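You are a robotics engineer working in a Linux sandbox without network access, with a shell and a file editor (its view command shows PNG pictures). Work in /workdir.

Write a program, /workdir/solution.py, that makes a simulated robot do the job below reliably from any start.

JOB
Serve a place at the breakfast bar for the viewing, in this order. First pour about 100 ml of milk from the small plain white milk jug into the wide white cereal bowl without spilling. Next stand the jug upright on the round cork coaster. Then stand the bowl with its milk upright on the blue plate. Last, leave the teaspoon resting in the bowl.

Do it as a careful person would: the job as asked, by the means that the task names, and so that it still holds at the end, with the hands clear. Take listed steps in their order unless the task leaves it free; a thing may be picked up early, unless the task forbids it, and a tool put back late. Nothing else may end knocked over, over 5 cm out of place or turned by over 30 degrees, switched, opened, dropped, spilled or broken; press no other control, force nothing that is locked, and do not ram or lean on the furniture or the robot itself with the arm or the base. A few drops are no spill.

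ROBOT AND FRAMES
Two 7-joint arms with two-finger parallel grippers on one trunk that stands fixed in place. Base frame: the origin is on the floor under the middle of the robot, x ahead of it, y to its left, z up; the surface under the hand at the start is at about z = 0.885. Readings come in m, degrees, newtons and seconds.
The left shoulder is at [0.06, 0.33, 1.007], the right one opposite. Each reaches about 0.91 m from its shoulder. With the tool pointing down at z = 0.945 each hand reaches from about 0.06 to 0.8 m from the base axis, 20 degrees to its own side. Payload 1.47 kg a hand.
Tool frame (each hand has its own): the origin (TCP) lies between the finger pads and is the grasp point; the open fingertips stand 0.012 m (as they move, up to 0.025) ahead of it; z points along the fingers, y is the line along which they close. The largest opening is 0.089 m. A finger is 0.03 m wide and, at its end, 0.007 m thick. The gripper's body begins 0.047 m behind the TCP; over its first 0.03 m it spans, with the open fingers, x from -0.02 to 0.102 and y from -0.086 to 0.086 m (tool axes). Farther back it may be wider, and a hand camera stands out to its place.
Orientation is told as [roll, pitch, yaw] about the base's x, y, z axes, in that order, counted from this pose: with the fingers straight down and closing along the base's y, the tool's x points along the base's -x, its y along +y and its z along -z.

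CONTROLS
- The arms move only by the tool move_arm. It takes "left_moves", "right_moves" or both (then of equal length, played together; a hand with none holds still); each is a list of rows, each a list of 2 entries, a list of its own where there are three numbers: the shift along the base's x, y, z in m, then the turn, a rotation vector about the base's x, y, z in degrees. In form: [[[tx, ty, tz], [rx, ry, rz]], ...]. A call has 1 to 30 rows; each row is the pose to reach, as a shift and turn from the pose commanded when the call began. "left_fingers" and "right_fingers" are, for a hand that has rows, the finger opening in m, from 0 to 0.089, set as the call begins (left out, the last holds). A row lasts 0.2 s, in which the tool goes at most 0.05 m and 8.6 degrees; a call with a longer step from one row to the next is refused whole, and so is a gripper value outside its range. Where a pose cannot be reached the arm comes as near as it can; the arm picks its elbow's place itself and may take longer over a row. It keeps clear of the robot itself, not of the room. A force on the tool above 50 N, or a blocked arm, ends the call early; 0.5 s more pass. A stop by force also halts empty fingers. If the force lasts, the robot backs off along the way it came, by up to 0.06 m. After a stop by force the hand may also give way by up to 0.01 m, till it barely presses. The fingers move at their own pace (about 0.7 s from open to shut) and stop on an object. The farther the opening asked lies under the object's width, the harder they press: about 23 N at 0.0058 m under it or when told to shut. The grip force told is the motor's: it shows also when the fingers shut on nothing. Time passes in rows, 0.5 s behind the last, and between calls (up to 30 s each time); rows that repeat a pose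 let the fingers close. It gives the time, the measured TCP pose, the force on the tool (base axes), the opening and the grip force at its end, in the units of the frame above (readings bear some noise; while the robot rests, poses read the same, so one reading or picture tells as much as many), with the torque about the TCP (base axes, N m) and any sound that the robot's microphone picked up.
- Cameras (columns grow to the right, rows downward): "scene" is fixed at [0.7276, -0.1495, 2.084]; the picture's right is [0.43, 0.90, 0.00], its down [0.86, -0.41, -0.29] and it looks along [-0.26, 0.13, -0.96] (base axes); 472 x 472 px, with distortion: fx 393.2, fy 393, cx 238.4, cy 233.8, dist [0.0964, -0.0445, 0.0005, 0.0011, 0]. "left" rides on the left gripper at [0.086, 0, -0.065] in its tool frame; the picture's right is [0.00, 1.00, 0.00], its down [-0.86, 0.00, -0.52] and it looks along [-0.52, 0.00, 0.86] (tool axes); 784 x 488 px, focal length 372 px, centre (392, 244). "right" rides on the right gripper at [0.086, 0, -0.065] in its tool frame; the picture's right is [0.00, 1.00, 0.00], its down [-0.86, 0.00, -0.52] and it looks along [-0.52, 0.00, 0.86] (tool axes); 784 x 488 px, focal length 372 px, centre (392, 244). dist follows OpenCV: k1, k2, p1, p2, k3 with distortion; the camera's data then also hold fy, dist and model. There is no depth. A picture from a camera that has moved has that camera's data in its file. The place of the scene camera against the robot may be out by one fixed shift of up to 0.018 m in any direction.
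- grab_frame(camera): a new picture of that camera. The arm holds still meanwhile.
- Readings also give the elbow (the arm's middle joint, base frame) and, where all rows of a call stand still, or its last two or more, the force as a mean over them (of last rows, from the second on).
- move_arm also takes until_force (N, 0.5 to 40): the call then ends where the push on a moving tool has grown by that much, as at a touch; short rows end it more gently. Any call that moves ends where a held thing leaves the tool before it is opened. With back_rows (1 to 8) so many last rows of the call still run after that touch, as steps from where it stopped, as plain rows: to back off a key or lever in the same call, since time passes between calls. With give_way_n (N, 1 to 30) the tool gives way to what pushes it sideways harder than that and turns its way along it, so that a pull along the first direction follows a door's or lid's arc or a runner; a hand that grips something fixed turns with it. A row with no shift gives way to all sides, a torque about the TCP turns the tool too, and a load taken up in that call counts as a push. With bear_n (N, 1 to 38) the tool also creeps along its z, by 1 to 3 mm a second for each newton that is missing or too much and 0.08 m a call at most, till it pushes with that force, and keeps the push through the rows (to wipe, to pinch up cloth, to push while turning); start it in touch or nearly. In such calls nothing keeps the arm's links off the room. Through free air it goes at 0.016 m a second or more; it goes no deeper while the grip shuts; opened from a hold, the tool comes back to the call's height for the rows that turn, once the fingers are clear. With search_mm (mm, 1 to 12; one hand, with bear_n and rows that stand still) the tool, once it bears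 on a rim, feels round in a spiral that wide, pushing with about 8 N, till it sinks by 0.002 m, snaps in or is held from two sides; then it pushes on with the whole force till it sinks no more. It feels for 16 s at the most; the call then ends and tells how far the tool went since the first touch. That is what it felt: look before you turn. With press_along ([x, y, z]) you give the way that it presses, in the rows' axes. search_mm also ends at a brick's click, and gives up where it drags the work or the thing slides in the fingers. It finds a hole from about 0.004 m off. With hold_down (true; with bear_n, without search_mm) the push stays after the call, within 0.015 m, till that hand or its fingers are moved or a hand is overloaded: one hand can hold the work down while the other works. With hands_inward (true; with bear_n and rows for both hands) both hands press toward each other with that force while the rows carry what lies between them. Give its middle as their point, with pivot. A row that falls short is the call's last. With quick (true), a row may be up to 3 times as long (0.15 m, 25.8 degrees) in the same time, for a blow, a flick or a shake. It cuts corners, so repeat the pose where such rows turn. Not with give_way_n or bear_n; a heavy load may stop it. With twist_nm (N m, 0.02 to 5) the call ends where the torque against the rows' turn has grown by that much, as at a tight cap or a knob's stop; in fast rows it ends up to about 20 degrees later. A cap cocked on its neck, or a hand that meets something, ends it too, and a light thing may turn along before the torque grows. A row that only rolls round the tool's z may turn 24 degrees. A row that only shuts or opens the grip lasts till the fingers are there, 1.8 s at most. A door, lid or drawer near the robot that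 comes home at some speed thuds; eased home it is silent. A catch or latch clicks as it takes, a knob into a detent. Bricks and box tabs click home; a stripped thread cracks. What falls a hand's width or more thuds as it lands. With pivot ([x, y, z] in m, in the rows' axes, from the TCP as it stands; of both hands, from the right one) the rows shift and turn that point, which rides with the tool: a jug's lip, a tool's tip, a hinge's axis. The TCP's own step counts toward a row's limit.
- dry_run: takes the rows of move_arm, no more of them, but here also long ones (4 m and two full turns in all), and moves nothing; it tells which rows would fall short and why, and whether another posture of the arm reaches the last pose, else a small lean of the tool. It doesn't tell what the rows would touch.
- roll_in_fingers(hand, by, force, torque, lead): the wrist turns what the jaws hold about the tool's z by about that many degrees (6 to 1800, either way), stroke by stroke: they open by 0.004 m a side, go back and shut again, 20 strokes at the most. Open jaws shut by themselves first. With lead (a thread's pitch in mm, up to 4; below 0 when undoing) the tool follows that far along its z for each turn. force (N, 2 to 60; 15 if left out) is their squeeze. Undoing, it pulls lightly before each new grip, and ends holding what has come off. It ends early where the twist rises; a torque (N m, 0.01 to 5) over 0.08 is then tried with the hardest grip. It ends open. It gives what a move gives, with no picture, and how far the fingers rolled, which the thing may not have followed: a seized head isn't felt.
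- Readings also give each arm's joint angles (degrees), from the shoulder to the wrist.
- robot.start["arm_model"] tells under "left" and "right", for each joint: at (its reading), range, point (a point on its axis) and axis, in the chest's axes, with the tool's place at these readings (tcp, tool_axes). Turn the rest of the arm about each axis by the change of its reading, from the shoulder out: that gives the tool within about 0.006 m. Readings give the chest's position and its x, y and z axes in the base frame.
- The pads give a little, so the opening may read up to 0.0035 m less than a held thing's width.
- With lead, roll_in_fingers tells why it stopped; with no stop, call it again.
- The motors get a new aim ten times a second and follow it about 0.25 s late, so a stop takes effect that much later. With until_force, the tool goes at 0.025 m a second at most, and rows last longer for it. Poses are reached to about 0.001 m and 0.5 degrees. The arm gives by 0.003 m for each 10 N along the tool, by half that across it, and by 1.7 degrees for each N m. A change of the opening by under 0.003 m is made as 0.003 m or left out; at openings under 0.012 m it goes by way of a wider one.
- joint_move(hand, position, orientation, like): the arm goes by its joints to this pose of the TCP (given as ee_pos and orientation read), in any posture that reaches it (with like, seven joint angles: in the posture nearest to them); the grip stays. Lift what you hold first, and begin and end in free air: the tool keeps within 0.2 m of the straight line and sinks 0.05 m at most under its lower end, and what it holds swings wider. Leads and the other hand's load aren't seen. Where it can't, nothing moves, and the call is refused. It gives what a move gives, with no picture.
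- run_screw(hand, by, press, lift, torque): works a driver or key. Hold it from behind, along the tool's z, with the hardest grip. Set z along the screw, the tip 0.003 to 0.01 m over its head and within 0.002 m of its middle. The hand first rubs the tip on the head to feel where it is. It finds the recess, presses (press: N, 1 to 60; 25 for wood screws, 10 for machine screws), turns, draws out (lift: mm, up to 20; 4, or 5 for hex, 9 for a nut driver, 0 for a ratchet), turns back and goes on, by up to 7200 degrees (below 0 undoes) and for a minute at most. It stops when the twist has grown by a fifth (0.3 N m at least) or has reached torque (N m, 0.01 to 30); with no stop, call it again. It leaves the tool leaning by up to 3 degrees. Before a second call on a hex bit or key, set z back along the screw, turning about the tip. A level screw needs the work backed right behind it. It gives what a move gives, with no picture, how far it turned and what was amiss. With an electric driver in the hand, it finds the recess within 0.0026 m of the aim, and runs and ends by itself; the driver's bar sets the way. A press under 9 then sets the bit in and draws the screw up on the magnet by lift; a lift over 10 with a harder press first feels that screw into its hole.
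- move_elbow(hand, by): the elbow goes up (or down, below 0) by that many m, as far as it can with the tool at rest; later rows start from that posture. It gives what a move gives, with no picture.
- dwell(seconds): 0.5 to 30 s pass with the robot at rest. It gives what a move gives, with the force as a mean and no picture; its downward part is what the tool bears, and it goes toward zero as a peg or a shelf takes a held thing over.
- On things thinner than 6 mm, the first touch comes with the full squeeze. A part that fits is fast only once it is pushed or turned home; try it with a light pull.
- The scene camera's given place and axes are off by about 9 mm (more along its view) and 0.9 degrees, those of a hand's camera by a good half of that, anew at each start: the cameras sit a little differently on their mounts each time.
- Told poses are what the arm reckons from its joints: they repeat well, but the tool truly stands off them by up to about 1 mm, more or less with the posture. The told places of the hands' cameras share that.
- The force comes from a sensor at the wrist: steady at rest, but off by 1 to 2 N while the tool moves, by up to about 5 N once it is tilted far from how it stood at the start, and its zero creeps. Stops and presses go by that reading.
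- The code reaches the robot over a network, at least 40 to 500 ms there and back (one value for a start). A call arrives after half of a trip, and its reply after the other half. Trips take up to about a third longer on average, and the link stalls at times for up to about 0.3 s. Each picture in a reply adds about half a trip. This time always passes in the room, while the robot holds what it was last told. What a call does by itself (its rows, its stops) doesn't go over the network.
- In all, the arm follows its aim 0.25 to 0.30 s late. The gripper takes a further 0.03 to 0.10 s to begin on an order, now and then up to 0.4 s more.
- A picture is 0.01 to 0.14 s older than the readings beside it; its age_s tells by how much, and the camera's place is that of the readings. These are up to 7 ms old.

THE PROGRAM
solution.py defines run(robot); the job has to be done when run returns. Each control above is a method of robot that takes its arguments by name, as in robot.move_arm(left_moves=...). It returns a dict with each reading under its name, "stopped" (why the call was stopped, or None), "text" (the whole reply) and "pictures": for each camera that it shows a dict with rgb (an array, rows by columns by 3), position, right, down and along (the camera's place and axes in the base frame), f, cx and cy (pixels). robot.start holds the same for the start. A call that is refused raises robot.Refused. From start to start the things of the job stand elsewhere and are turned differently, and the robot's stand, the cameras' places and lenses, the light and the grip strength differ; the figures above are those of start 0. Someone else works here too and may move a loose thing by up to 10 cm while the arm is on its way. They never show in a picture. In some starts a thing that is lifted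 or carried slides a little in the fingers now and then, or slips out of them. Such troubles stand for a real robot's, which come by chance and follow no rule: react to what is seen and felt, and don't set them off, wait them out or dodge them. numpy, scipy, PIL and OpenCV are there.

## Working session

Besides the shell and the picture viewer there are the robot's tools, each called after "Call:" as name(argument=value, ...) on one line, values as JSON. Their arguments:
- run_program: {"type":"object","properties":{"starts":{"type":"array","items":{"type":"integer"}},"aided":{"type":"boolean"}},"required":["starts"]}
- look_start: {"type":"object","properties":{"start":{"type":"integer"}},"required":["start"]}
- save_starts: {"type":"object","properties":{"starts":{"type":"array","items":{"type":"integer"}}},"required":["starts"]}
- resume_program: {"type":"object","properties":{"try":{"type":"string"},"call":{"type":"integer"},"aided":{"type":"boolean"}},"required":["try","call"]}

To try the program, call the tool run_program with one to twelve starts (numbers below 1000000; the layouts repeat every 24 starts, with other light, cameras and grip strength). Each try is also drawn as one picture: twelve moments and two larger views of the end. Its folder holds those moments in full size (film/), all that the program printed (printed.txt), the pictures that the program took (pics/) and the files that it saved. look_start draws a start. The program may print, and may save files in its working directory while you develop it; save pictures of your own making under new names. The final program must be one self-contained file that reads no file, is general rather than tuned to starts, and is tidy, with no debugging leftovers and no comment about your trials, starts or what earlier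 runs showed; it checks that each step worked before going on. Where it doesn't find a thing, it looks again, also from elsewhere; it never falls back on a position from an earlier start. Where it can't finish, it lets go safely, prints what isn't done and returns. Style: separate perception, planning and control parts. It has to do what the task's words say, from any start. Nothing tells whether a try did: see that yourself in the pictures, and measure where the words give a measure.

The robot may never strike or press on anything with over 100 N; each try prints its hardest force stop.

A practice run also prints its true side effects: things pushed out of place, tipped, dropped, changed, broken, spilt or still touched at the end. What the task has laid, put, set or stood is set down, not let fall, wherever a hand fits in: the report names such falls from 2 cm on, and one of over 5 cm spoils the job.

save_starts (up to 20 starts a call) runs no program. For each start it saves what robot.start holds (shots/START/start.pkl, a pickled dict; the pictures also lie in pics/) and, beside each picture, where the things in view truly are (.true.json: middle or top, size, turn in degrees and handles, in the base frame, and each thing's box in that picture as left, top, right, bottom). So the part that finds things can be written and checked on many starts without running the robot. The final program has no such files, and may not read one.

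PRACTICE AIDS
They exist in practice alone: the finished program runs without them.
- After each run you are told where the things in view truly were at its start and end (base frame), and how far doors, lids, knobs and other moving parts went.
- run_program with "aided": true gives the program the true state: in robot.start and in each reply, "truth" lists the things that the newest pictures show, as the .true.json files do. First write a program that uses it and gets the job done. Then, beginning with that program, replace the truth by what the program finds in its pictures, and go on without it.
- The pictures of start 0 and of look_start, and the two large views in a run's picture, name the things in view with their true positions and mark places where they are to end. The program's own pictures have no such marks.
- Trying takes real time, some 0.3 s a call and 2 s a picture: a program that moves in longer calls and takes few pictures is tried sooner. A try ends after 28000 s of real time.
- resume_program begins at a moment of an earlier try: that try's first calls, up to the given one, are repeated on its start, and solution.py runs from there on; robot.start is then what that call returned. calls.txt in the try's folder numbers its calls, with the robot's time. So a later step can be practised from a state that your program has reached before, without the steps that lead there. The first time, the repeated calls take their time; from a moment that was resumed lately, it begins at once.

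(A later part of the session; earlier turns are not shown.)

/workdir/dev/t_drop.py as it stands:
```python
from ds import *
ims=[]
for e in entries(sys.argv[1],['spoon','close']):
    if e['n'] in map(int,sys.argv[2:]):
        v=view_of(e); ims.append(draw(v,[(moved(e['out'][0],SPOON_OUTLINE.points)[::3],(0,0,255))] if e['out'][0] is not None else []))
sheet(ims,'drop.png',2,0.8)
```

Call:
run_program(starts=[92,93,94,95,96], aided=true)

```text
start 92: the program ran to its end; ended at 196 s after 83 calls; force stops 0; side effects: none; picture: runs/039_start92/film.png
truly, at the start (base frame, m): milk jug middle [0.858, 0.072, 0.935], turned 40.0 degrees; cereal bowl middle [0.481, -0.354, 0.919], turned 141.0 degrees; coaster middle [0.7, -0.341, 0.888], turned 16.0 degrees; side plate middle [0.45, 0.015, 0.903], turned -90.0 degrees; teaspoon middle [0.514, 0.36, 0.892], turned 161.0 degrees
truly, at the end (base frame, m): milk jug middle [0.858, 0.072, 0.935], turned 40.0 degrees; cereal bowl middle [0.45, 0.015, 0.932], turned -160.0 degrees; coaster middle [0.7, -0.341, 0.888], turned 16.0 degrees; side plate middle [0.45, 0.015, 0.903], turned -90.0 degrees; teaspoon middle [0.46, 0.054, 0.948], turned -99.0 degrees
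truly, parts that move: tap lever turns from 0 (shut) to 50 (open) degrees: 0 at the start, 0 to 0 on the way, 0 at the end
Setback: forced: left the tool
Done, with about 0 ml of milk in the bowl
pick7 DROP fallenNone streak0.37
clock 195.8 calls 83 pics 24 cpu 60

start 93: the program ran to its end; ended at 576 s after 250 calls; force stops 0; side effects: none; picture: runs/039_start93/film.png
truly, at the start (base frame, m): milk jug middle [0.836, -0.024, 0.935], turned 136.0 degrees; cereal bowl middle [0.289, -0.456, 0.919], turned 178.0 degrees; coaster middle [0.684, -0.325, 0.888], turned -85.0 degrees; side plate middle [0.35, -0.035, 0.903], turned -90.0 degrees; teaspoon middle [0.298, 0.404, 0.892], turned -151.0 degrees; teacup middle [0.595, 0.41, 0.92], turned 110.0 degrees; round place mat middle [0.35, 0.655, 0.887], turned -90.0 degrees; tap lever middle [0.64, 0.545, 0.966], turned to 0.0 degrees (shut 0.0, open 50.0); dinner plate middle [0.35, -0.035, 0.899], turned -90.0 degrees; teacup middle [0.595, 0.2, 0.92], turned -110.0 degrees; round place mat middle [0.35, -0.035, 0.886], turned -90.0 degrees; teapot lid middle [0.71, 0.303, 0.992], turned -90.0 degrees; washing-up liquid pump middle [0.588, 0.73, 1.043], slid to -0.0 (shut 0.0, open 0.013); tea tray middle [0.66, 0.305, 0.893], turned -90.0 degrees; teapot middle [0.71, 0.305, 0.936], turned -90.0 degrees
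truly, at the end (base frame, m): milk jug middle [0.836, -0.024, 0.935], turned 136.0 degrees; cereal bowl middle [0.351, -0.03, 0.932], turned -96.0 degrees; coaster middle [0.684, -0.325, 0.888], turned -85.0 degrees; side plate middle [0.35, -0.035, 0.903], turned -90.0 degrees; teaspoon middle [0.354, 0.006, 0.946], turned -67.0 degrees
truly, parts that move: tap lever turns from 0 (shut) to 50 (open) degrees: 0 at the start, 0 to 0 on the way, 0 at the end; washing-up liquid pump slides from 0 (shut) to 13 (open) mm: -0 at the start, -0 to -0 on the way, -0 at the end
Setback: forced: left the tool
Setback: forced: left the tool
Setback: stopped in row 24 (left hand): the held thing left the tool; the commanded pose is now the measured one
Setback: the spoon isn't where it should be
Setback: the spoon isn't where it should be
Setback: forced: left the tool
Done, with about 0 ml of milk in the bowl
pick8 DROP fallen pick8 fallen pick8 DROP fallen nopick fallen nopick fallen pick8 spoon@29:miss0.40 spoon@34:miss0.42 pick8 DROP fallen pick8 streak0.31
clock 576.0 calls 250 pics 43 cpu 87

start 94: the program ran to its end; ended at 272 s after 119 calls; force stops 0; side effects: none; picture: runs/039_start94/film.png
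truly, at the start (base frame, m): milk jug middle [0.821, -0.028, 0.935], turned 65.0 degrees; cereal bowl middle [0.525, -0.397, 0.919], turned -161.0 degrees; coaster middle [0.82, -0.234, 0.888], turned -36.0 degrees; side plate middle [0.5, 0.015, 0.903], turned -90.0 degrees; teaspoon middle [0.585, 0.367, 0.892], turned -83.0 degrees; round place mat middle [0.5, 0.705, 0.887], turned -90.0 degrees; teacup middle [0.745, 0.46, 0.92], turned 110.0 degrees; dinner plate middle [0.5, 0.015, 0.899], turned -90.0 degrees; tap lever middle [0.79, 0.594, 0.966], turned to 0.0 degrees (shut 0.0, open 50.0); round place mat middle [0.5, 0.015, 0.886], turned -90.0 degrees
truly, at the end (base frame, m): milk jug middle [0.821, -0.028, 0.935], turned 65.0 degrees; cereal bowl middle [0.504, 0.015, 0.932], turned -100.0 degrees; coaster middle [0.82, -0.234, 0.888], turned -36.0 degrees; side plate middle [0.5, 0.015, 0.903], turned -90.0 degrees; teaspoon middle [0.509, 0.064, 0.951], turned -108.0 degrees
truly, parts that move: tap lever turns from 0 (shut) to 50 (open) degrees: 0 at the start, 0 to 0 on the way, 0 at the end
Setback: forced: left the tool
Setback: forced: left the tool
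Done, with about 0 ml of milk in the bowl
pick8 DROP fallen pick8 fallen pick8 DROP fallenNone streak0.36
clock 271.8 calls 119 pics 24 cpu 35

start 95: the program ran to its end; ended at 216 s after 92 calls; force stops 0; side effects: none; picture: runs/039_start95/film.png
truly, at the start (base frame, m): milk jug middle [0.875, -0.189, 0.935], turned -70.0 degrees; cereal bowl middle [0.291, -0.057, 0.919], turned -46.0 degrees; coaster middle [0.711, -0.427, 0.888], turned 59.0 degrees; side plate middle [0.647, 0.152, 0.903], turned -135.0 degrees; teaspoon middle [0.771, 0.473, 0.892], turned 148.0 degrees
truly, at the end (base frame, m): milk jug middle [0.875, -0.189, 0.935], turned -70.0 degrees; cereal bowl middle [0.649, 0.152, 0.932], turned 15.0 degrees; coaster middle [0.711, -0.427, 0.888], turned 59.0 degrees; side plate middle [0.647, 0.152, 0.903], turned -135.0 degrees; teaspoon middle [0.663, 0.201, 0.952], turned -112.0 degrees
Setback: forced: left the tool
Done, with about 0 ml of milk in the bowl
close-bowl@8:0.49 pick7 pick7 DROP fallenNone streak0.55
clock 215.6 calls 92 pics 20 cpu 40

start 96: the program ran to its end; ended at 222 s after 117 calls; force stops 0; side effects: none; picture: runs/039_start96/film.png
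truly, at the start (base frame, m): milk jug middle [0.768, -0.226, 0.935], turned -141.0 degrees; cereal bowl middle [0.538, -0.346, 0.919], turned 100.0 degrees; coaster middle [0.861, 0.002, 0.888], turned -7.0 degrees; side plate middle [0.45, 0.065, 0.903], turned -90.0 degrees; teaspoon middle [0.469, 0.489, 0.892], turned 156.0 degrees; dinner plate middle [0.45, 0.065, 0.899], turned -90.0 degrees; round place mat middle [0.45, 0.065, 0.886], turned -90.0 degrees
truly, at the end (base frame, m): milk jug middle [0.768, -0.226, 0.935], turned -141.0 degrees; cereal bowl middle [0.449, 0.066, 0.932], turned 142.0 degrees; coaster middle [0.861, 0.002, 0.888], turned -7.0 degrees; side plate middle [0.45, 0.065, 0.903], turned -90.0 degrees; teaspoon middle [0.459, 0.125, 0.956], turned -94.0 degrees
truly, parts that move: tap lever turns from 0 (shut) to 50 (open) degrees: 0 at the start, 0 to 0 on the way, 0 at the end; washing-up liquid pump slides from 0 (shut) to 13 (open) mm: -0 at the start, -0 to -0 on the way, -0 at the end
Setback: stopped in row 11 (left hand): the held thing left the tool; the commanded pose is now the measured one
Setback: stopped in row 17 (left hand): the held thing left the tool; the commanded pose is now the measured one
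Setback: forced: left the tool
Done, with about 0 ml of milk in the bowl
bowl@6:moved93 pick8 spoon@19:moved25 pick8 spoon@20:moved24 pick8 DROP fallenNone streak0.24
clock 221.8 calls 117 pics 23 cpu 35
```

```bash
cd /workdir/dev && python3 t_fall.py '039_*'; grep -E "FALLEN [(]|shut gap|PLAN spoon|spoon: " ../runs/039_start93/detail.txt | tail -n +12 | sed -E 's/^ +//' | cut -c1-150; python3 t_drop.py 039_start93 29 34; python3 -c "
import cv2,numpy as np
a=cv2.imread('../pics/fall.png'); b=cv2.imread('../pics/drop.png'); b=cv2.resize(b,(a.shape[1],b.shape[0]*a.shape[1]//b.shape[1])); cv2.imwrite('../pics/fall.png',np.vstack([a,b]))"
```

```text
9_start92 22 r0.041 top0.112 t38 None
9_start93 17 r0.148 top0.046 t18 [ 4. -2.] z13 dh-2 sl-14
9_start93 20 r0.261 top0.019 t18 [ 0. -2.] z0 dh-3 sl-0
9_start93 22 r0.132 top0.042 t12 [ 4. -0.] z13 dh0 sl-12
9_start93 40 r0.148 top0.047 t22 [ 1. -1.] z18 dh-4 sl-10
9_start94 17 r0.150 top0.047 t22 [ 1. -0.] z15 dh-3 sl-18
9_start94 20 r0.259 top0.018 t13 [-2.  3.] z4 dh0 sl-5
9_start94 22 r0.049 top0.117 t41 None
9_start95 18 r0.050 top0.120 t42 None
9_start96 21 r0.061 top0.127 t47 None
[105] shut gap 0.0080 force 26.0 F [0.1, 0.6, -0.5] z 0.9103
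[122] pic22 FALLEN (0.3770,0.0935,0.898) h-55 slope -12 true r0.132 z[-0.002  0.042] tilt 12 yaw -55.0 err [ 1. -2. -1.]
[122] t=262 PLAN spoon left pitch 90 skew 180 cost 1.6 goal (0.3564,-0.0038,1.016) h-102
[129] shut gap 0.0000 force 21.5 F [-0.4, 0.3, -0.1] z 0.9313
[138] pic24 FALLEN (0.3766,0.0932,0.900) h-55 slope -15 true r0.132 z[-0.002  0.042] tilt 12 yaw -55.0 err [ 1. -3.  1.]
[138] t=302 PLAN spoon right pitch 90 skew 180 cost 1.7 goal (0.3485,-0.0032,1.016) h-87
[146] shut gap 0.0000 force 21.3 F [1.0, 0.9, -0.4] z 0.9306
[156] pic26 FALLEN (0.3756,0.0944,0.893) h-56 slope -10 true r0.132 z[-0.002  0.042] tilt 12 yaw -55.0 err [ 0. -2. -6.]
[156] t=347 PLAN spoon left pitch 75 skew 0 cost 1.7 goal (0.3560,-0.0037,1.016) h-101
[164] shut gap 0.0080 force 26.2 F [0.0, 0.1, 0.1] z 0.9183
[177] pic29 spoon: MISS (0.3584,0.3303,0.885) h-70 s0.40 d5 err [-1.6 -0.7  4. ] -2
[186] pic31 spoon:  (0.3581,0.3305,0.885) h-71 s0.57 d302 err [-1.9 -0.5  4. ] -3
[186] pic33 spoon:  (0.3528,0.3217,0.885) h-70 s0.77 d301 err [-7.2 -9.3  4. ] -2
[189] pic34 spoon: MISS (0.3592,0.3304,0.885) h-71 s0.42 d11 err [-0.8 -0.6  4. ] -3
[198] pic36 spoon:  (0.3580,0.3322,0.885) h-70 s0.60 d303 err [-2.   1.2  4. ] -2
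[201] pic39 spoon:  (0.3584,0.3300,0.885) h-70 s0.43 d2 err [-1.6 -1.   4. ] -2
[201] t=466 PLAN spoon left pitch 90 skew 180 cost 1.6 goal (0.3559,0.2168,0.910) h-91
[209] shut gap 0.0080 force 25.7 F [0.1, 0.2, -0.1] z 0.9111
[225] pic40 FALLEN (0.3230,0.1100,0.900) h-82 slope -12 true r0.148 z[-0.005  0.047] tilt 22 yaw -79.0 err [-1. -2.  0.]
[225] t=517 PLAN spoon right pitch 90 skew 180 cost 1.0 goal (0.3446,-0.0036,1.016) h-79
[234] shut gap 0.0075 force 26.2 F [0.4, 0.5, -1.4] z 0.9128
```

View /workdir/pics/fall.png

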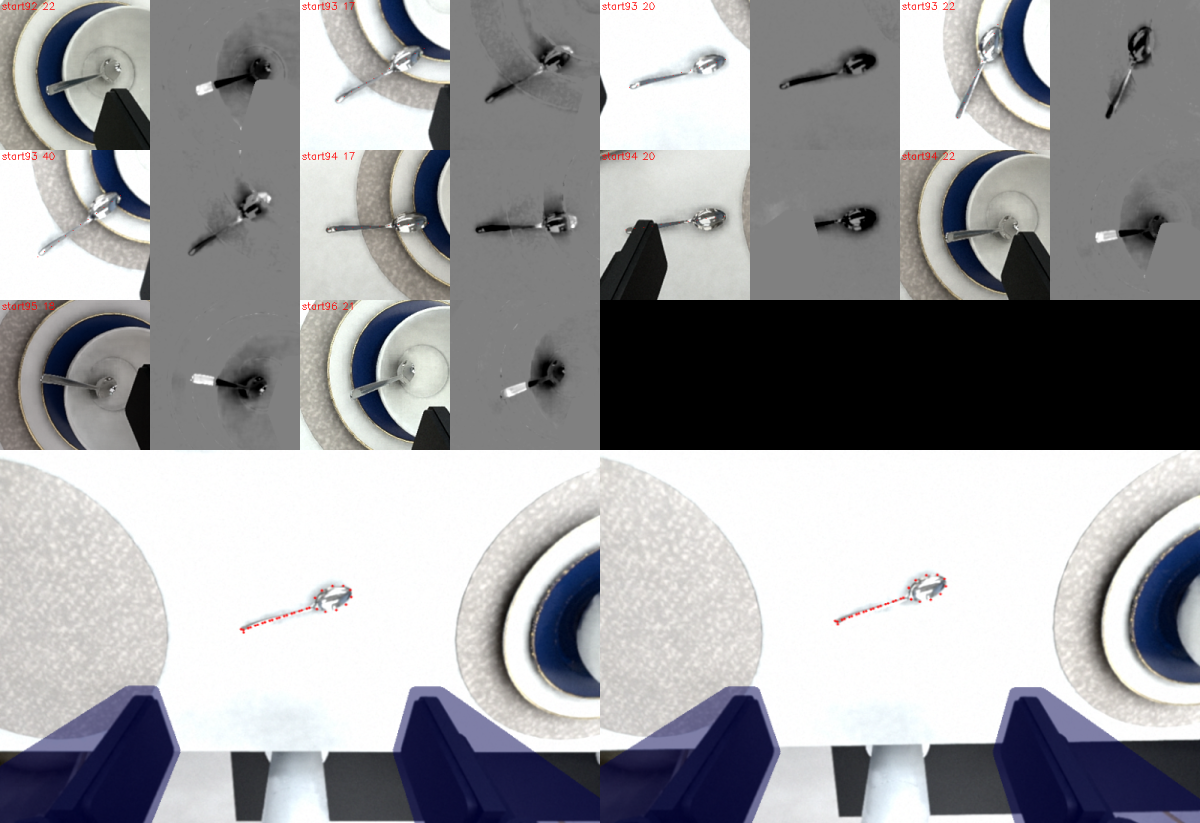

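```bash
cd /workdir/dev; ls; wc -l p*.py; cat build.sh
```

```text
build.sh
core.py
ds.py
ex1.py
ex10.py
ex11.py
ex2.py
ex3.py
ex4.py
ex5.py
ex6.py
ex7.py
ex8.py
ex9.py
exlib.py
fingerfit.py
kin.py
mk.sh
model9.py
mos.py
old
old2
old3
old4
old5
p0_head.py
p1_view.py
p2_find.py
p2_old.py.txt
p3_plan.py
p4_plan.py
p5_control.py
p6_job.py
t_arm.py
t_block.py
t_chain.py
t_clut.py
t_dbg.py
t_dbg2.py
t_dbg3.py
t_dbg4.py
t_dbg5.py
t_dbg6.py
t_drop.py
t_fall.py
t_false.py
t_find.py
t_grips.py
t_h.py
t_hand.py
t_held.py
t_j.py
t_lay.py
t_map.py
t_map2.py
t_milk0.py
t_milk1.py
t_milk2.py
t_model.py
t_model2.py
t_mover.py
t_needs.py
t_pl.py
t_plan.py
t_refit.py
t_scene.py
t_seat.py
t_show.py
t_side.py
t_sp.py
t_sp2.py
t_stay.py
t_w.py
util.py
w_dev.py
  240 p0_head.py
  236 p1_view.py
  256 p2_find.py
  135 p3_plan.py
  420 p4_plan.py
  166 p5_control.py
  511 p6_job.py
 1964 total
#!/bin/bash
# build.sh truth|survey|dev|weigh|final
cd /workdir/dev
cat p0_head.py p1_view.py p2_find.py p3_plan.py p4_plan.py p5_control.py p6_job.py > core.py
if [ "$1" = final ]; then cp core.py ../solution.py; else
 { cat core.py; echo; echo "USE_TRUTH = $([ $1 = truth -o $1 = survey ] && echo True || echo False)"; echo "SURVEY_ONLY = $([ $1 = survey ] && echo True || echo False)"; echo "WEIGH = $([ $1 = weigh ] && echo True || echo False)"; echo "DUMP = $([ $1 = dump ] && echo True || echo False)"; echo "DROP = $([ $1 = drop ] && echo ${2:-3} || echo 0)"; cat w_dev.py; } > ../solution.py; fi
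python3 -c "import sys; sys.dont_write_bytecode=True; sys.path.insert(0,'/workdir'); import solution" && wc -l ../solution.py
```

```bash
cd /workdir/dev; cat p6_job.py
```

```text
# =============================================================================
# The job
# =============================================================================

MILK = 100.0  # ml to pour
MILK_WEIGHT = 0.0101  # N a ml
LARGEST_TIP = 90.0  # ml to pour between two looks
LOOSE_HANDLE = 0.0125  # gap of the fingers at which the jug has sagged too far to pour
STREAK = 0.06  # least contrast of the spoon's handle in the bowl
CENTRED = 0.024  # how far from the middle of its base a thing may stand
MOST_ROUNDS, MOST_SETBACKS = 24, 12  # for each step

Kind = namedtuple("Kind", "name outline grips")
JUG = Kind("jug", JUG_OUTLINE, jug_grips())
BOWL = Kind("bowl", BOWL_OUTLINE, bowl_grips())
SPOON = Kind("spoon", SPOON_OUTLINE, spoon_grips())
FALLEN_SPOON = SPOON._replace(outline=None)  # it may lie any way up, on any ground: it is taken by feel
Backdrop = namedtuple("Backdrop", "arm pose posture view")


class Load:
    """A thing in a hand."""

    def __init__(self, kind, arm, hold, seat):
        self.kind, self.arm, self.hold = kind, arm, hold
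        self.seat = seat  # the tool's pose in the thing's frame, as last seen
        self.planned, self.pitch = seat, dip_of(seat)  # the seat and the hand's pitch in the last plan

    @property
    def pose(self):
        return self.arm.pose @ inv(self.seat)

    def grip(self, pivot=0.0):
        """The seat to move by.  Where the thing has swung so that the hand would lie flatter
        than planned, it is let lean instead, about a point at some height over its foot."""
        return shift(z=pivot) @ pitched(shift(z=-pivot) @ self.seat, self.pitch)

    def holds(self):
        """The holds to plan with: the thing as nearly upright as can be or, at a cost, leaning."""
        grips = [pitched(self.seat, pitch) for pitch in LOW_PITCHES]
        return [self.hold._replace(grip=grip, joints=self.arm.joints, cost=(turned_by(grip, grips[0]) / 6) ** 2)
                for grip in grips]

    def adopt(self, hold):
        self.planned, self.pitch = self.seat, dip_of(hold.grip)

    def has_slid(self):
        return turned_by(self.seat, self.planned) > 5

    def is_firm(self):
        return self.hold.style.gaps[0] < self.arm.gap < self.hold.style.gaps[1]

    def is_there(self):
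        return self.arm.gap > self.hold.style.gaps[0] / 3

    def feel(self):
        if not self.is_there():
            raise Setback(f"the {self.kind.name} isn't in the fingers")


class Server:
    """Does the job in rounds.  A round of a step looks, plans and acts, and tells whether the
    step is done; it ends early where things turn out otherwise than it was planned for."""

    def __init__(self, robot):
        self.robot = robot
        left, right = Chain(robot.start, "left"), Chain(robot.start, "right")
        self.reaches = {"left": Reach(left, right.shoulder), "right": Reach(right, left.shoulder)}
        self.arms = {hand: Arm(robot, hand, reach) for hand, reach in self.reaches.items()}
        self.layout = self.load = None
        self.side_steps = itertools.cycle((0.0, 0.15, -0.15))  # each survey looks from other places
        self.parked = set()
        self.rest = JUG_HOLDS[0]  # the most milk that can still be in the jug
        self.poured = 0.0
        self.released = set()  # the things that have been in a hand
        self.backdrops = []  # how the plates look without the spoon

    # --- Moving an empty hand ---

    def park(self, arm):
        if arm not in self.parked:
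            arm.go_to(parking_pose(arm.chain))
            self.parked.add(arm)

    def travel(self, arm, goal, posture=None):
        """Bring an empty, open hand to a pose, the other arm out of its way."""
        for other in self.arms.values():
            if other is not arm:
                self.park(other)
        self.parked.discard(arm)
        arm.rise()
        arm.fingers(OPEN)
        arm.go_to(goal, posture)

    # --- Looking ---

    def survey(self, names=tuple(FINDERS)):
        """Find things, and whatever else is on the bar; from more places while one is missing."""
        views = []
        for side_step in itertools.islice(self.side_steps, 3):
            for arm in self.arms.values():
                for pose in survey_poses(arm.chain, side_step):
                    self.travel(arm, pose)
                    views.append(arm.view())
            found = find_all(views, names)
            if len(found) < len(names):
                self.park(self.arms["right"])
                scene = View(self.robot.grab_frame(camera="scene")["pictures"]["scene"])
                found.update(find_all([scene], [name for name in names if name not in found]))
            if len(found) == len(names):
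                poses = {**(self.layout.poses if self.layout else {}), **found}
                self.layout = Layout(poses, *map_bar(views, poses))
                return True
        raise Setback("can't find the " + " and the ".join(name for name in names if name not in found))

    def look(self, arm):
        """A view from a hand, with what it holds left out; notes how the jug sits in the fingers."""
        view, load = arm.view(), self.load
        if load and load.kind is JUG:
            pose = find_held_jug(view, load.pose, arm.pose)
            if pose is not None and (turned_by(pose, load.pose) > 2.5 or distance(pose, load.pose) > 0.003):
                load.seat = inv(pose) @ arm.pose
        if load:
            view.hide(moved(load.pose, HULLS[load.kind.name]))
        return view

    def look_from_above(self, arm, name):
        """A view of a thing's last place from high over it."""
        if self.load:
            arm.glide(arm.reach.raised(arm.pose, arm.joints, arm.pose[2, 3] + 0.08)[0], speed=LIFTING_SPEED)
        else:
            self.travel(arm, *arm.reach.overlook(self.layout.poses[name], LOFT))
        return self.look(arm)

    def spot(self, view, name):
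        """Note where a view shows a thing near its last place; tells whether it does."""
        pose = find_near(view, name, self.layout.poses[name])
        if pose is not None:
            self.layout.poses[name] = pose
        return pose is not None

    def locate(self, arm, name):
        """Find a thing from where the hand is, or else from higher up.

        Gives the view if the thing, and what the hand holds, are as they were planned for; else None.
        """
        last, view = self.layout.poses[name], self.look(arm)
        if self.spot(view, name):
            stayed = is_near(self.layout.poses[name], last) and not (self.load and self.load.has_slid())
            return view if stayed else None
        if not self.spot(self.look_from_above(arm, name), name):
            raise OutOfSight(name)
        return None

    def rests_on(self, arm, name, base):
        """Whether a thing that the hand has let go of stands on the middle of its base."""
        poses, view = self.layout.poses, self.look(arm)
        if not self.spot(view, name):
            view = self.look_from_above(arm, name)
            if not self.spot(view, name):
                raise OutOfSight(name)
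        view.hide(moved(poses[name], HULLS[name]), margin=2)
        self.spot(view, base)
        return apart(poses[name], poses[base]) < CENTRED

    # --- Taking, carrying and setting down ---

    def close_in(self, arm, kind, hold):
        """Go the last of the way to a grasp by eye and by touch; False if the thing has shifted."""
        poses = self.layout.poses
        if not self.locate(arm, kind.name):
            return False
        arm.grope_to(poses[kind.name] @ hold.grip @ shift(z=-NEAR_LOOK))
        if not self.locate(arm, kind.name):
            return False
        grasp = poses[kind.name] @ hold.grip
        arm.fingers(hold.style.opening)
        arm.glide(grasp @ shift(z=0.005 - NEAR_LOOK))
        for back in (NEAR_LOOK / 2, -0.006 if kind is SPOON else 0.0):  # beside the spoon, feel for the bar
            touched = arm.glide(grasp @ shift(z=-back), until_force=3.0)
            blocked = touched and distance(arm.pose, grasp) > 0.008
            if blocked or find_close_up(arm.view(), kind.outline, poses[kind.name]) is None:
                arm.reach.shun(grasp, 2)
                arm.glide(shift(z=-0.004) @ grasp @ shift(z=-NEAR_LOOK), speed=LIFTING_SPEED)
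                return False
        if touched:
            arm.glide(shift(z=0.002) @ arm.pose)
        return True

    def pick(self, kind, hold):
        """Take a thing up; False if it stands otherwise than the hold was chosen for."""
        arm, poses = self.arms[hold.hand], self.layout.poses
        grasp = poses[kind.name] @ hold.grip
        arm.purpose = [grasp]
        self.travel(arm, grasp @ shift(z=-FAR_LOOK), hold.entry)
        if kind is FALLEN_SPOON:
            arm.fingers(hold.style.opening)
            if arm.glide(grasp @ shift(z=0.012), until_force=3.0):
                arm.glide(shift(z=0.0015) @ arm.pose)
        elif not self.close_in(arm, kind, hold):
            return False
        arm.fingers(0.0)
        self.load = Load(kind, arm, hold, inv(poses[kind.name]) @ arm.pose)
        if not self.load.is_firm():
            arm.reach.shun(arm.pose, 2)
            self.let_go(poses[kind.name])
            return False
        arm.glide(shift(z=hold.style.lift) @ arm.pose, speed=LIFTING_SPEED)
        self.load.feel()
        return True

    def take(self, kind, aim):
        """Work toward having a thing in a hold that serves an aim; gives the goal once that is so."""
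        if self.load and self.load.kind.name != kind.name:
            self.put_aside()
        planner = Planner(self.reaches, self.layout, kind)
        if self.load:
            handling = planner.handling(aim, self.load.pose, self.load.holds())
        else:
            handling = planner.handling(aim, self.layout.poses[kind.name])
        if handling.hold is None:
            self.put_aside()
            raise Setback(f"no way to handle the {kind.name}")
        if self.load:
            self.load.adopt(handling.hold)
        elif not self.pick(kind, handling.hold):
            return None
        if handling.stopover is not None:
            self.stand_at(handling.stopover)
        return handling.goal

    def carry(self, goal, target=None, insist=False):
        """Bring the load to the first pose of a goal, or to where a target shows on the way there:
        level, gently, and nowhere higher than it has to be."""
        load, arm = self.load, self.load.arm
        hold = load.hold._replace(grip=load.grip(), joints=arm.joints)
        series = tool_series(np.array(goal), hold.grip, target)
        arm.purpose = series[-1:]
        if apart(arm.pose, series[0]) > 0.02 or turned_by(arm.pose, series[0]) > 15:
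            way, strain = arm.reach.low_way(load.kind.name, self.layout, hold, arm.pose, series)
            if strain >= BARRED and not insist:
                arm.fail_at(series[0], "no way there")
            arm.glide(*way, speed=CARRYING_SPEED)
        elif not np.allclose(series[0], arm.pose, atol=0.001):
            arm.glide(series[0], speed=LIFTING_SPEED)
        load.feel()

    def set_down(self, pose, force=3.0):
        """Lower the load from just over a pose until it stands, then let go and draw back."""
        load, arm = self.load, self.load.arm
        end = pose @ load.grip()
        for _ in range(4):  # a touch that comes early has to be felt twice
            before = arm.pose
            if not arm.glide(shift(z=-0.015) @ end, until_force=force):
                arm.glide(shift(z=LIFT) @ end)
                raise Setback(f"nothing bears the {load.kind.name}")
            if min(arm.pose[2, 3] - end[2, 3], before[2, 3] - arm.pose[2, 3]) < 0.004:
                break
        self.let_go(pose)

    def stand_at(self, pose, insist=False):
        """Stand the load at a pose; False, and still held, if it has slid on the way."""
        goal = [shift(z=self.load.hold.style.lift) @ pose, pose]
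        self.carry(goal, insist=insist)
        if self.load.kind is JUG:
            self.look(self.load.arm)
            if self.load.has_slid():
                return False
            self.carry(goal)
        self.set_down(pose)
        return True

    def unhook(self, arm):
        """Draw the finger out of the standing jug's handle, and again if the jug comes along."""
        poses = self.layout.poses
        tool = inv(poses["jug"]) @ arm.pose
        grip = handle_grip(bearing(tool[:3, 2]), dip_of(tool))
        for lower in (0.003, 0.005, 0.001):
            arm.ease_to(poses["jug"] @ grip)
            seen = find_close_up(arm.view(), JUG_OUTLINE, poses["jug"])
            if seen is not None:
                poses["jug"] = seen
                arm.ease_to(seen @ grip)
            arm.ease_to(shift(z=-lower) @ poses["jug"] @ grip @ shift(z=-0.03))
            if find_close_up(arm.view(), JUG_OUTLINE, poses["jug"]) is not None:
                return

    def let_go(self, pose):
        """Open the fingers and draw back from the load, which is taken to lie at a pose."""
        load, arm = self.load, self.load.arm
        hooked = load.hold.style is BY_HANDLE and load.is_there()
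        arm.fingers(load.hold.style.opening)
        self.layout.poses[load.kind.name], self.load, arm.purpose = pose, None, []
        self.released.add(load.kind.name)
        if hooked:
            self.unhook(arm)
        arm.ease_to(arm.pose @ shift(z=-NEAR_LOOK), speed=0.1)
        arm.fingers(OPEN)
        arm.glide(arm.reach.raised(arm.pose @ shift(z=-0.03), arm.joints, arm.pose[2, 3] + 0.06)[0])

    def put_aside(self):
        """Stand what is held, if anything, on the bare place that is easiest for its arm."""
        for _ in range(MOST_SETBACKS):
            if self.load is None:
                return
            planner = Planner(self.reaches, self.layout, self.load.kind)
            handling = planner.resting_place(self.load.pose, self.load.holds())
            self.load.adopt(handling.hold)
            self.stand_at(handling.stopover, insist=True)
        raise Setback(f"the {self.load.kind.name} keeps sliding")

    # --- The steps ---

    def tip(self, heading, end, rate):
        """Tilt the jug about its lip, over the bowl, at a mean rate a second."""
        load = self.load
        start = pitch_of(load.pose)
        count = int(np.clip(abs(end - start) / rate / ROW_TIME, 6, MOST_ROWS))
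        poses = np.array([pouring(self.layout.poses["bowl"], heading, start + (end - start) * share)
                          for share in eased(count)]) @ load.grip(JUG_HEIGHT)
        gap = load.arm.gap
        if end > start:
            load.arm.check_reach(poses)
        load.arm.follow(poses)
        load.feel()
        if abs(load.arm.gap - gap) > 0.0002:  # the jug has sagged in the fingers
            self.look(load.arm)
        self.rest = min(self.rest, np.interp(pitch_of(load.pose), JUG_TILTS, JUG_HOLDS))

    def pour_out(self, goal, amount):
        """Tip the jug so far that no more than some ml can run out, and back; False if it has slid before."""
        arm, heading = self.load.arm, heading_of(goal[0])
        brim, tilt = tilt_for(self.rest), tilt_for(self.rest - amount)
        self.carry(goal)
        before = arm.weight()
        self.look(arm)
        if self.load.has_slid():
            return False
        self.tip(heading, min(brim, tilt - 6), 18)
        for stage in (tilt - 5, tilt):
            self.tip(heading, stage, 6)
        self.robot.dwell(seconds=2.0)
        self.tip(heading, 0, 18)
        self.poured += max(before - arm.weight(), 0) / MILK_WEIGHT
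        return True

    def fill_bowl(self, goal, target):
        """Tip the jug further each time and measure in between; False where a new plan is needed."""
        while True:
            self.carry(goal, target)
            view = self.locate(self.load.arm, "bowl")
            if view is None:
                return False
            self.poured = milk_in(view, self.layout.poses["bowl"]) or self.poured
            empty = self.rest < JUG_HOLDS[-1] + 5
            if self.poured > MILK - (15 if empty else 8):
                return True
            if empty:
                raise Setback(f"the jug gives no more than {self.poured:.0f} ml")
            if self.load.arm.gap < LOOSE_HANDLE:
                self.put_aside()
                return False
            if not self.pour_out(goal, min(MILK - self.poured, LARGEST_TIP)):
                return False

    def pour(self):
        place = None if self.load else place_for_bowl(self.reaches, self.layout, JUG)
        if place is not None:
            goal = self.take(BOWL, aim_at(place, 0.0, BY_RIM))
            if goal is not None:
                self.stand_at(goal[-1])
            return False
        aim = aim_to_pour(self.layout)
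        goal = self.take(JUG, aim)
        return goal is not None and self.fill_bowl(goal, aim.target)

    def stand_on(self, kind, base, aim):
        """Stand a thing on the middle of a base."""
        goal, planned = self.take(kind, aim), self.layout.poses[base]
        if goal is None:
            return False
        arm = self.load.arm
        self.carry(goal, aim.target)
        return bool(self.locate(arm, base)
                    and self.stand_at(shift(*(self.layout.poses[base] - planned)[:2, 3]) @ goal[-1])
                    and self.rests_on(arm, kind.name, base))

    def stand_jug(self):
        return self.stand_on(JUG, "coaster", aim_at_coaster(self.layout))

    def stand_bowl(self):
        return self.stand_on(BOWL, "plate", aim_at_plate(self.layout))

    def arm_for(self, name):
        """The arm whose shoulder is nearest to a thing."""
        return min(self.arms.values(), key=lambda arm: apart(self.layout.poses[name], shift(*arm.chain.shoulder)))

    def note_backdrops(self):
        arm, self.backdrops = self.arm_for("spoon"), []
        for place in lookouts(self.layout):
            pose, posture = arm.reach.overlook(place, LOFT)
            self.travel(arm, pose, posture)
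            view = arm.view()
            view.hide(moved(self.layout.poses["spoon"], HULLS["spoon"]), margin=15)
            self.backdrops.append(Backdrop(arm, pose, posture, view))
        return True

    def spot_among_plates(self):
        """Note where the spoon has fallen beside the bowl, if it has; tells whether."""
        poses, views = self.layout.poses, []
        for arm, pose, posture, earlier in self.backdrops:
            self.travel(arm, pose, posture)
            views.append(arm.view().without(earlier))
        pose = find_fallen_spoon(views, poses["spoon"])
        if pose is None or apart(pose, poses["bowl"]) < BOWL_RIM:
            return False
        poses["spoon"] = pose
        return True

    def shows_spoon_in_bowl(self, arm):
        view = self.look_from_above(arm, "bowl")
        return self.spot(view, "bowl") and streak_in(view, self.layout.poses["bowl"]) > STREAK

    def fell_into_bowl(self):
        """Find the spoon that has left the hand; tells whether it lies in the bowl."""
        if apart(self.layout.poses["spoon"], self.layout.poses["bowl"]) < MAT_RIM + 0.1:
            if self.spot_among_plates():
                return False
            if self.shows_spoon_in_bowl(self.arm_for("bowl")):
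                return True
        if not self.spot(self.look_from_above(self.arm_for("spoon"), "spoon"), "spoon"):
            raise OutOfSight("spoon")
        return False

    def leave_spoon(self):
        kind = FALLEN_SPOON if "spoon" in self.released else SPOON
        if kind is FALLEN_SPOON and not self.load and self.fell_into_bowl():
            return True
        poses = self.layout.poses
        planned, goal = poses["bowl"], self.take(kind, aim_into_bowl(self.layout))
        if goal is None:
            return False
        arm = self.load.arm
        for leg in range(len(goal) - 1):
            self.carry(goal[leg:])
        if not self.locate(arm, "bowl"):
            return False
        resting = shift(*(poses["bowl"] - planned)[:2, 3]) @ goal[-1]
        arm.glide(shift(z=0.04) @ resting @ self.load.grip())
        self.load.feel()
        self.set_down(resting, force=1.5)
        return self.shows_spoon_in_bowl(arm)

    def withdraw(self):
        """Put down what is still held, and take both hands clear."""
        self.put_aside()
        for arm in self.arms.values():
            self.park(arm)
        return True

    # --- Setbacks ---

    def recover(self, setback):
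        """Come to a state from which a round can begin."""
        load = self.load
        if load:
            load.arm.weight()
            if not load.is_there():
                self.let_go(upright(load.pose, BAR))
            elif tilt_of(load.pose) > VIEW_PITCH + 3:
                load.arm.glide(upright(load.pose, load.pose[2, 3] + 0.03) @ load.grip())
        if isinstance(setback, OutOfSight):
            self.put_aside()
            self.survey([setback.name])

    def attempt(self, step):
        """Go through rounds of a step until it is done; tells whether it is."""
        setback, count = None, 0
        for _ in range(MOST_ROUNDS):
            try:
                if setback:
                    self.recover(setback)
                    setback = None
                if step():
                    return True
            except (Setback, self.robot.Refused) as error:
                setback, count = error, count + 1
                print(f"Setback: {error}")
                if count == MOST_SETBACKS:
                    break
        return False


def run(robot):
    server = Server(robot)
    steps = [("find the things on the bar", server.survey),
             ("pour the milk into the bowl", server.pour),
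             ("stand the jug on the coaster", server.stand_jug),
             ("stand the bowl on the plate", server.stand_bowl),
             ("look over the plates", server.note_backdrops),
             ("leave the spoon in the bowl", server.leave_spoon)]
    while steps and server.attempt(steps[0][1]):
        steps.pop(0)
    if not server.attempt(server.withdraw):
        print("Not done: take the hands clear")
    for text, _ in steps:
        print(f"Not done: {text}")
    if not steps:
        print(f"Done, with about {server.poured:.0f} ml of milk in the bowl")
```

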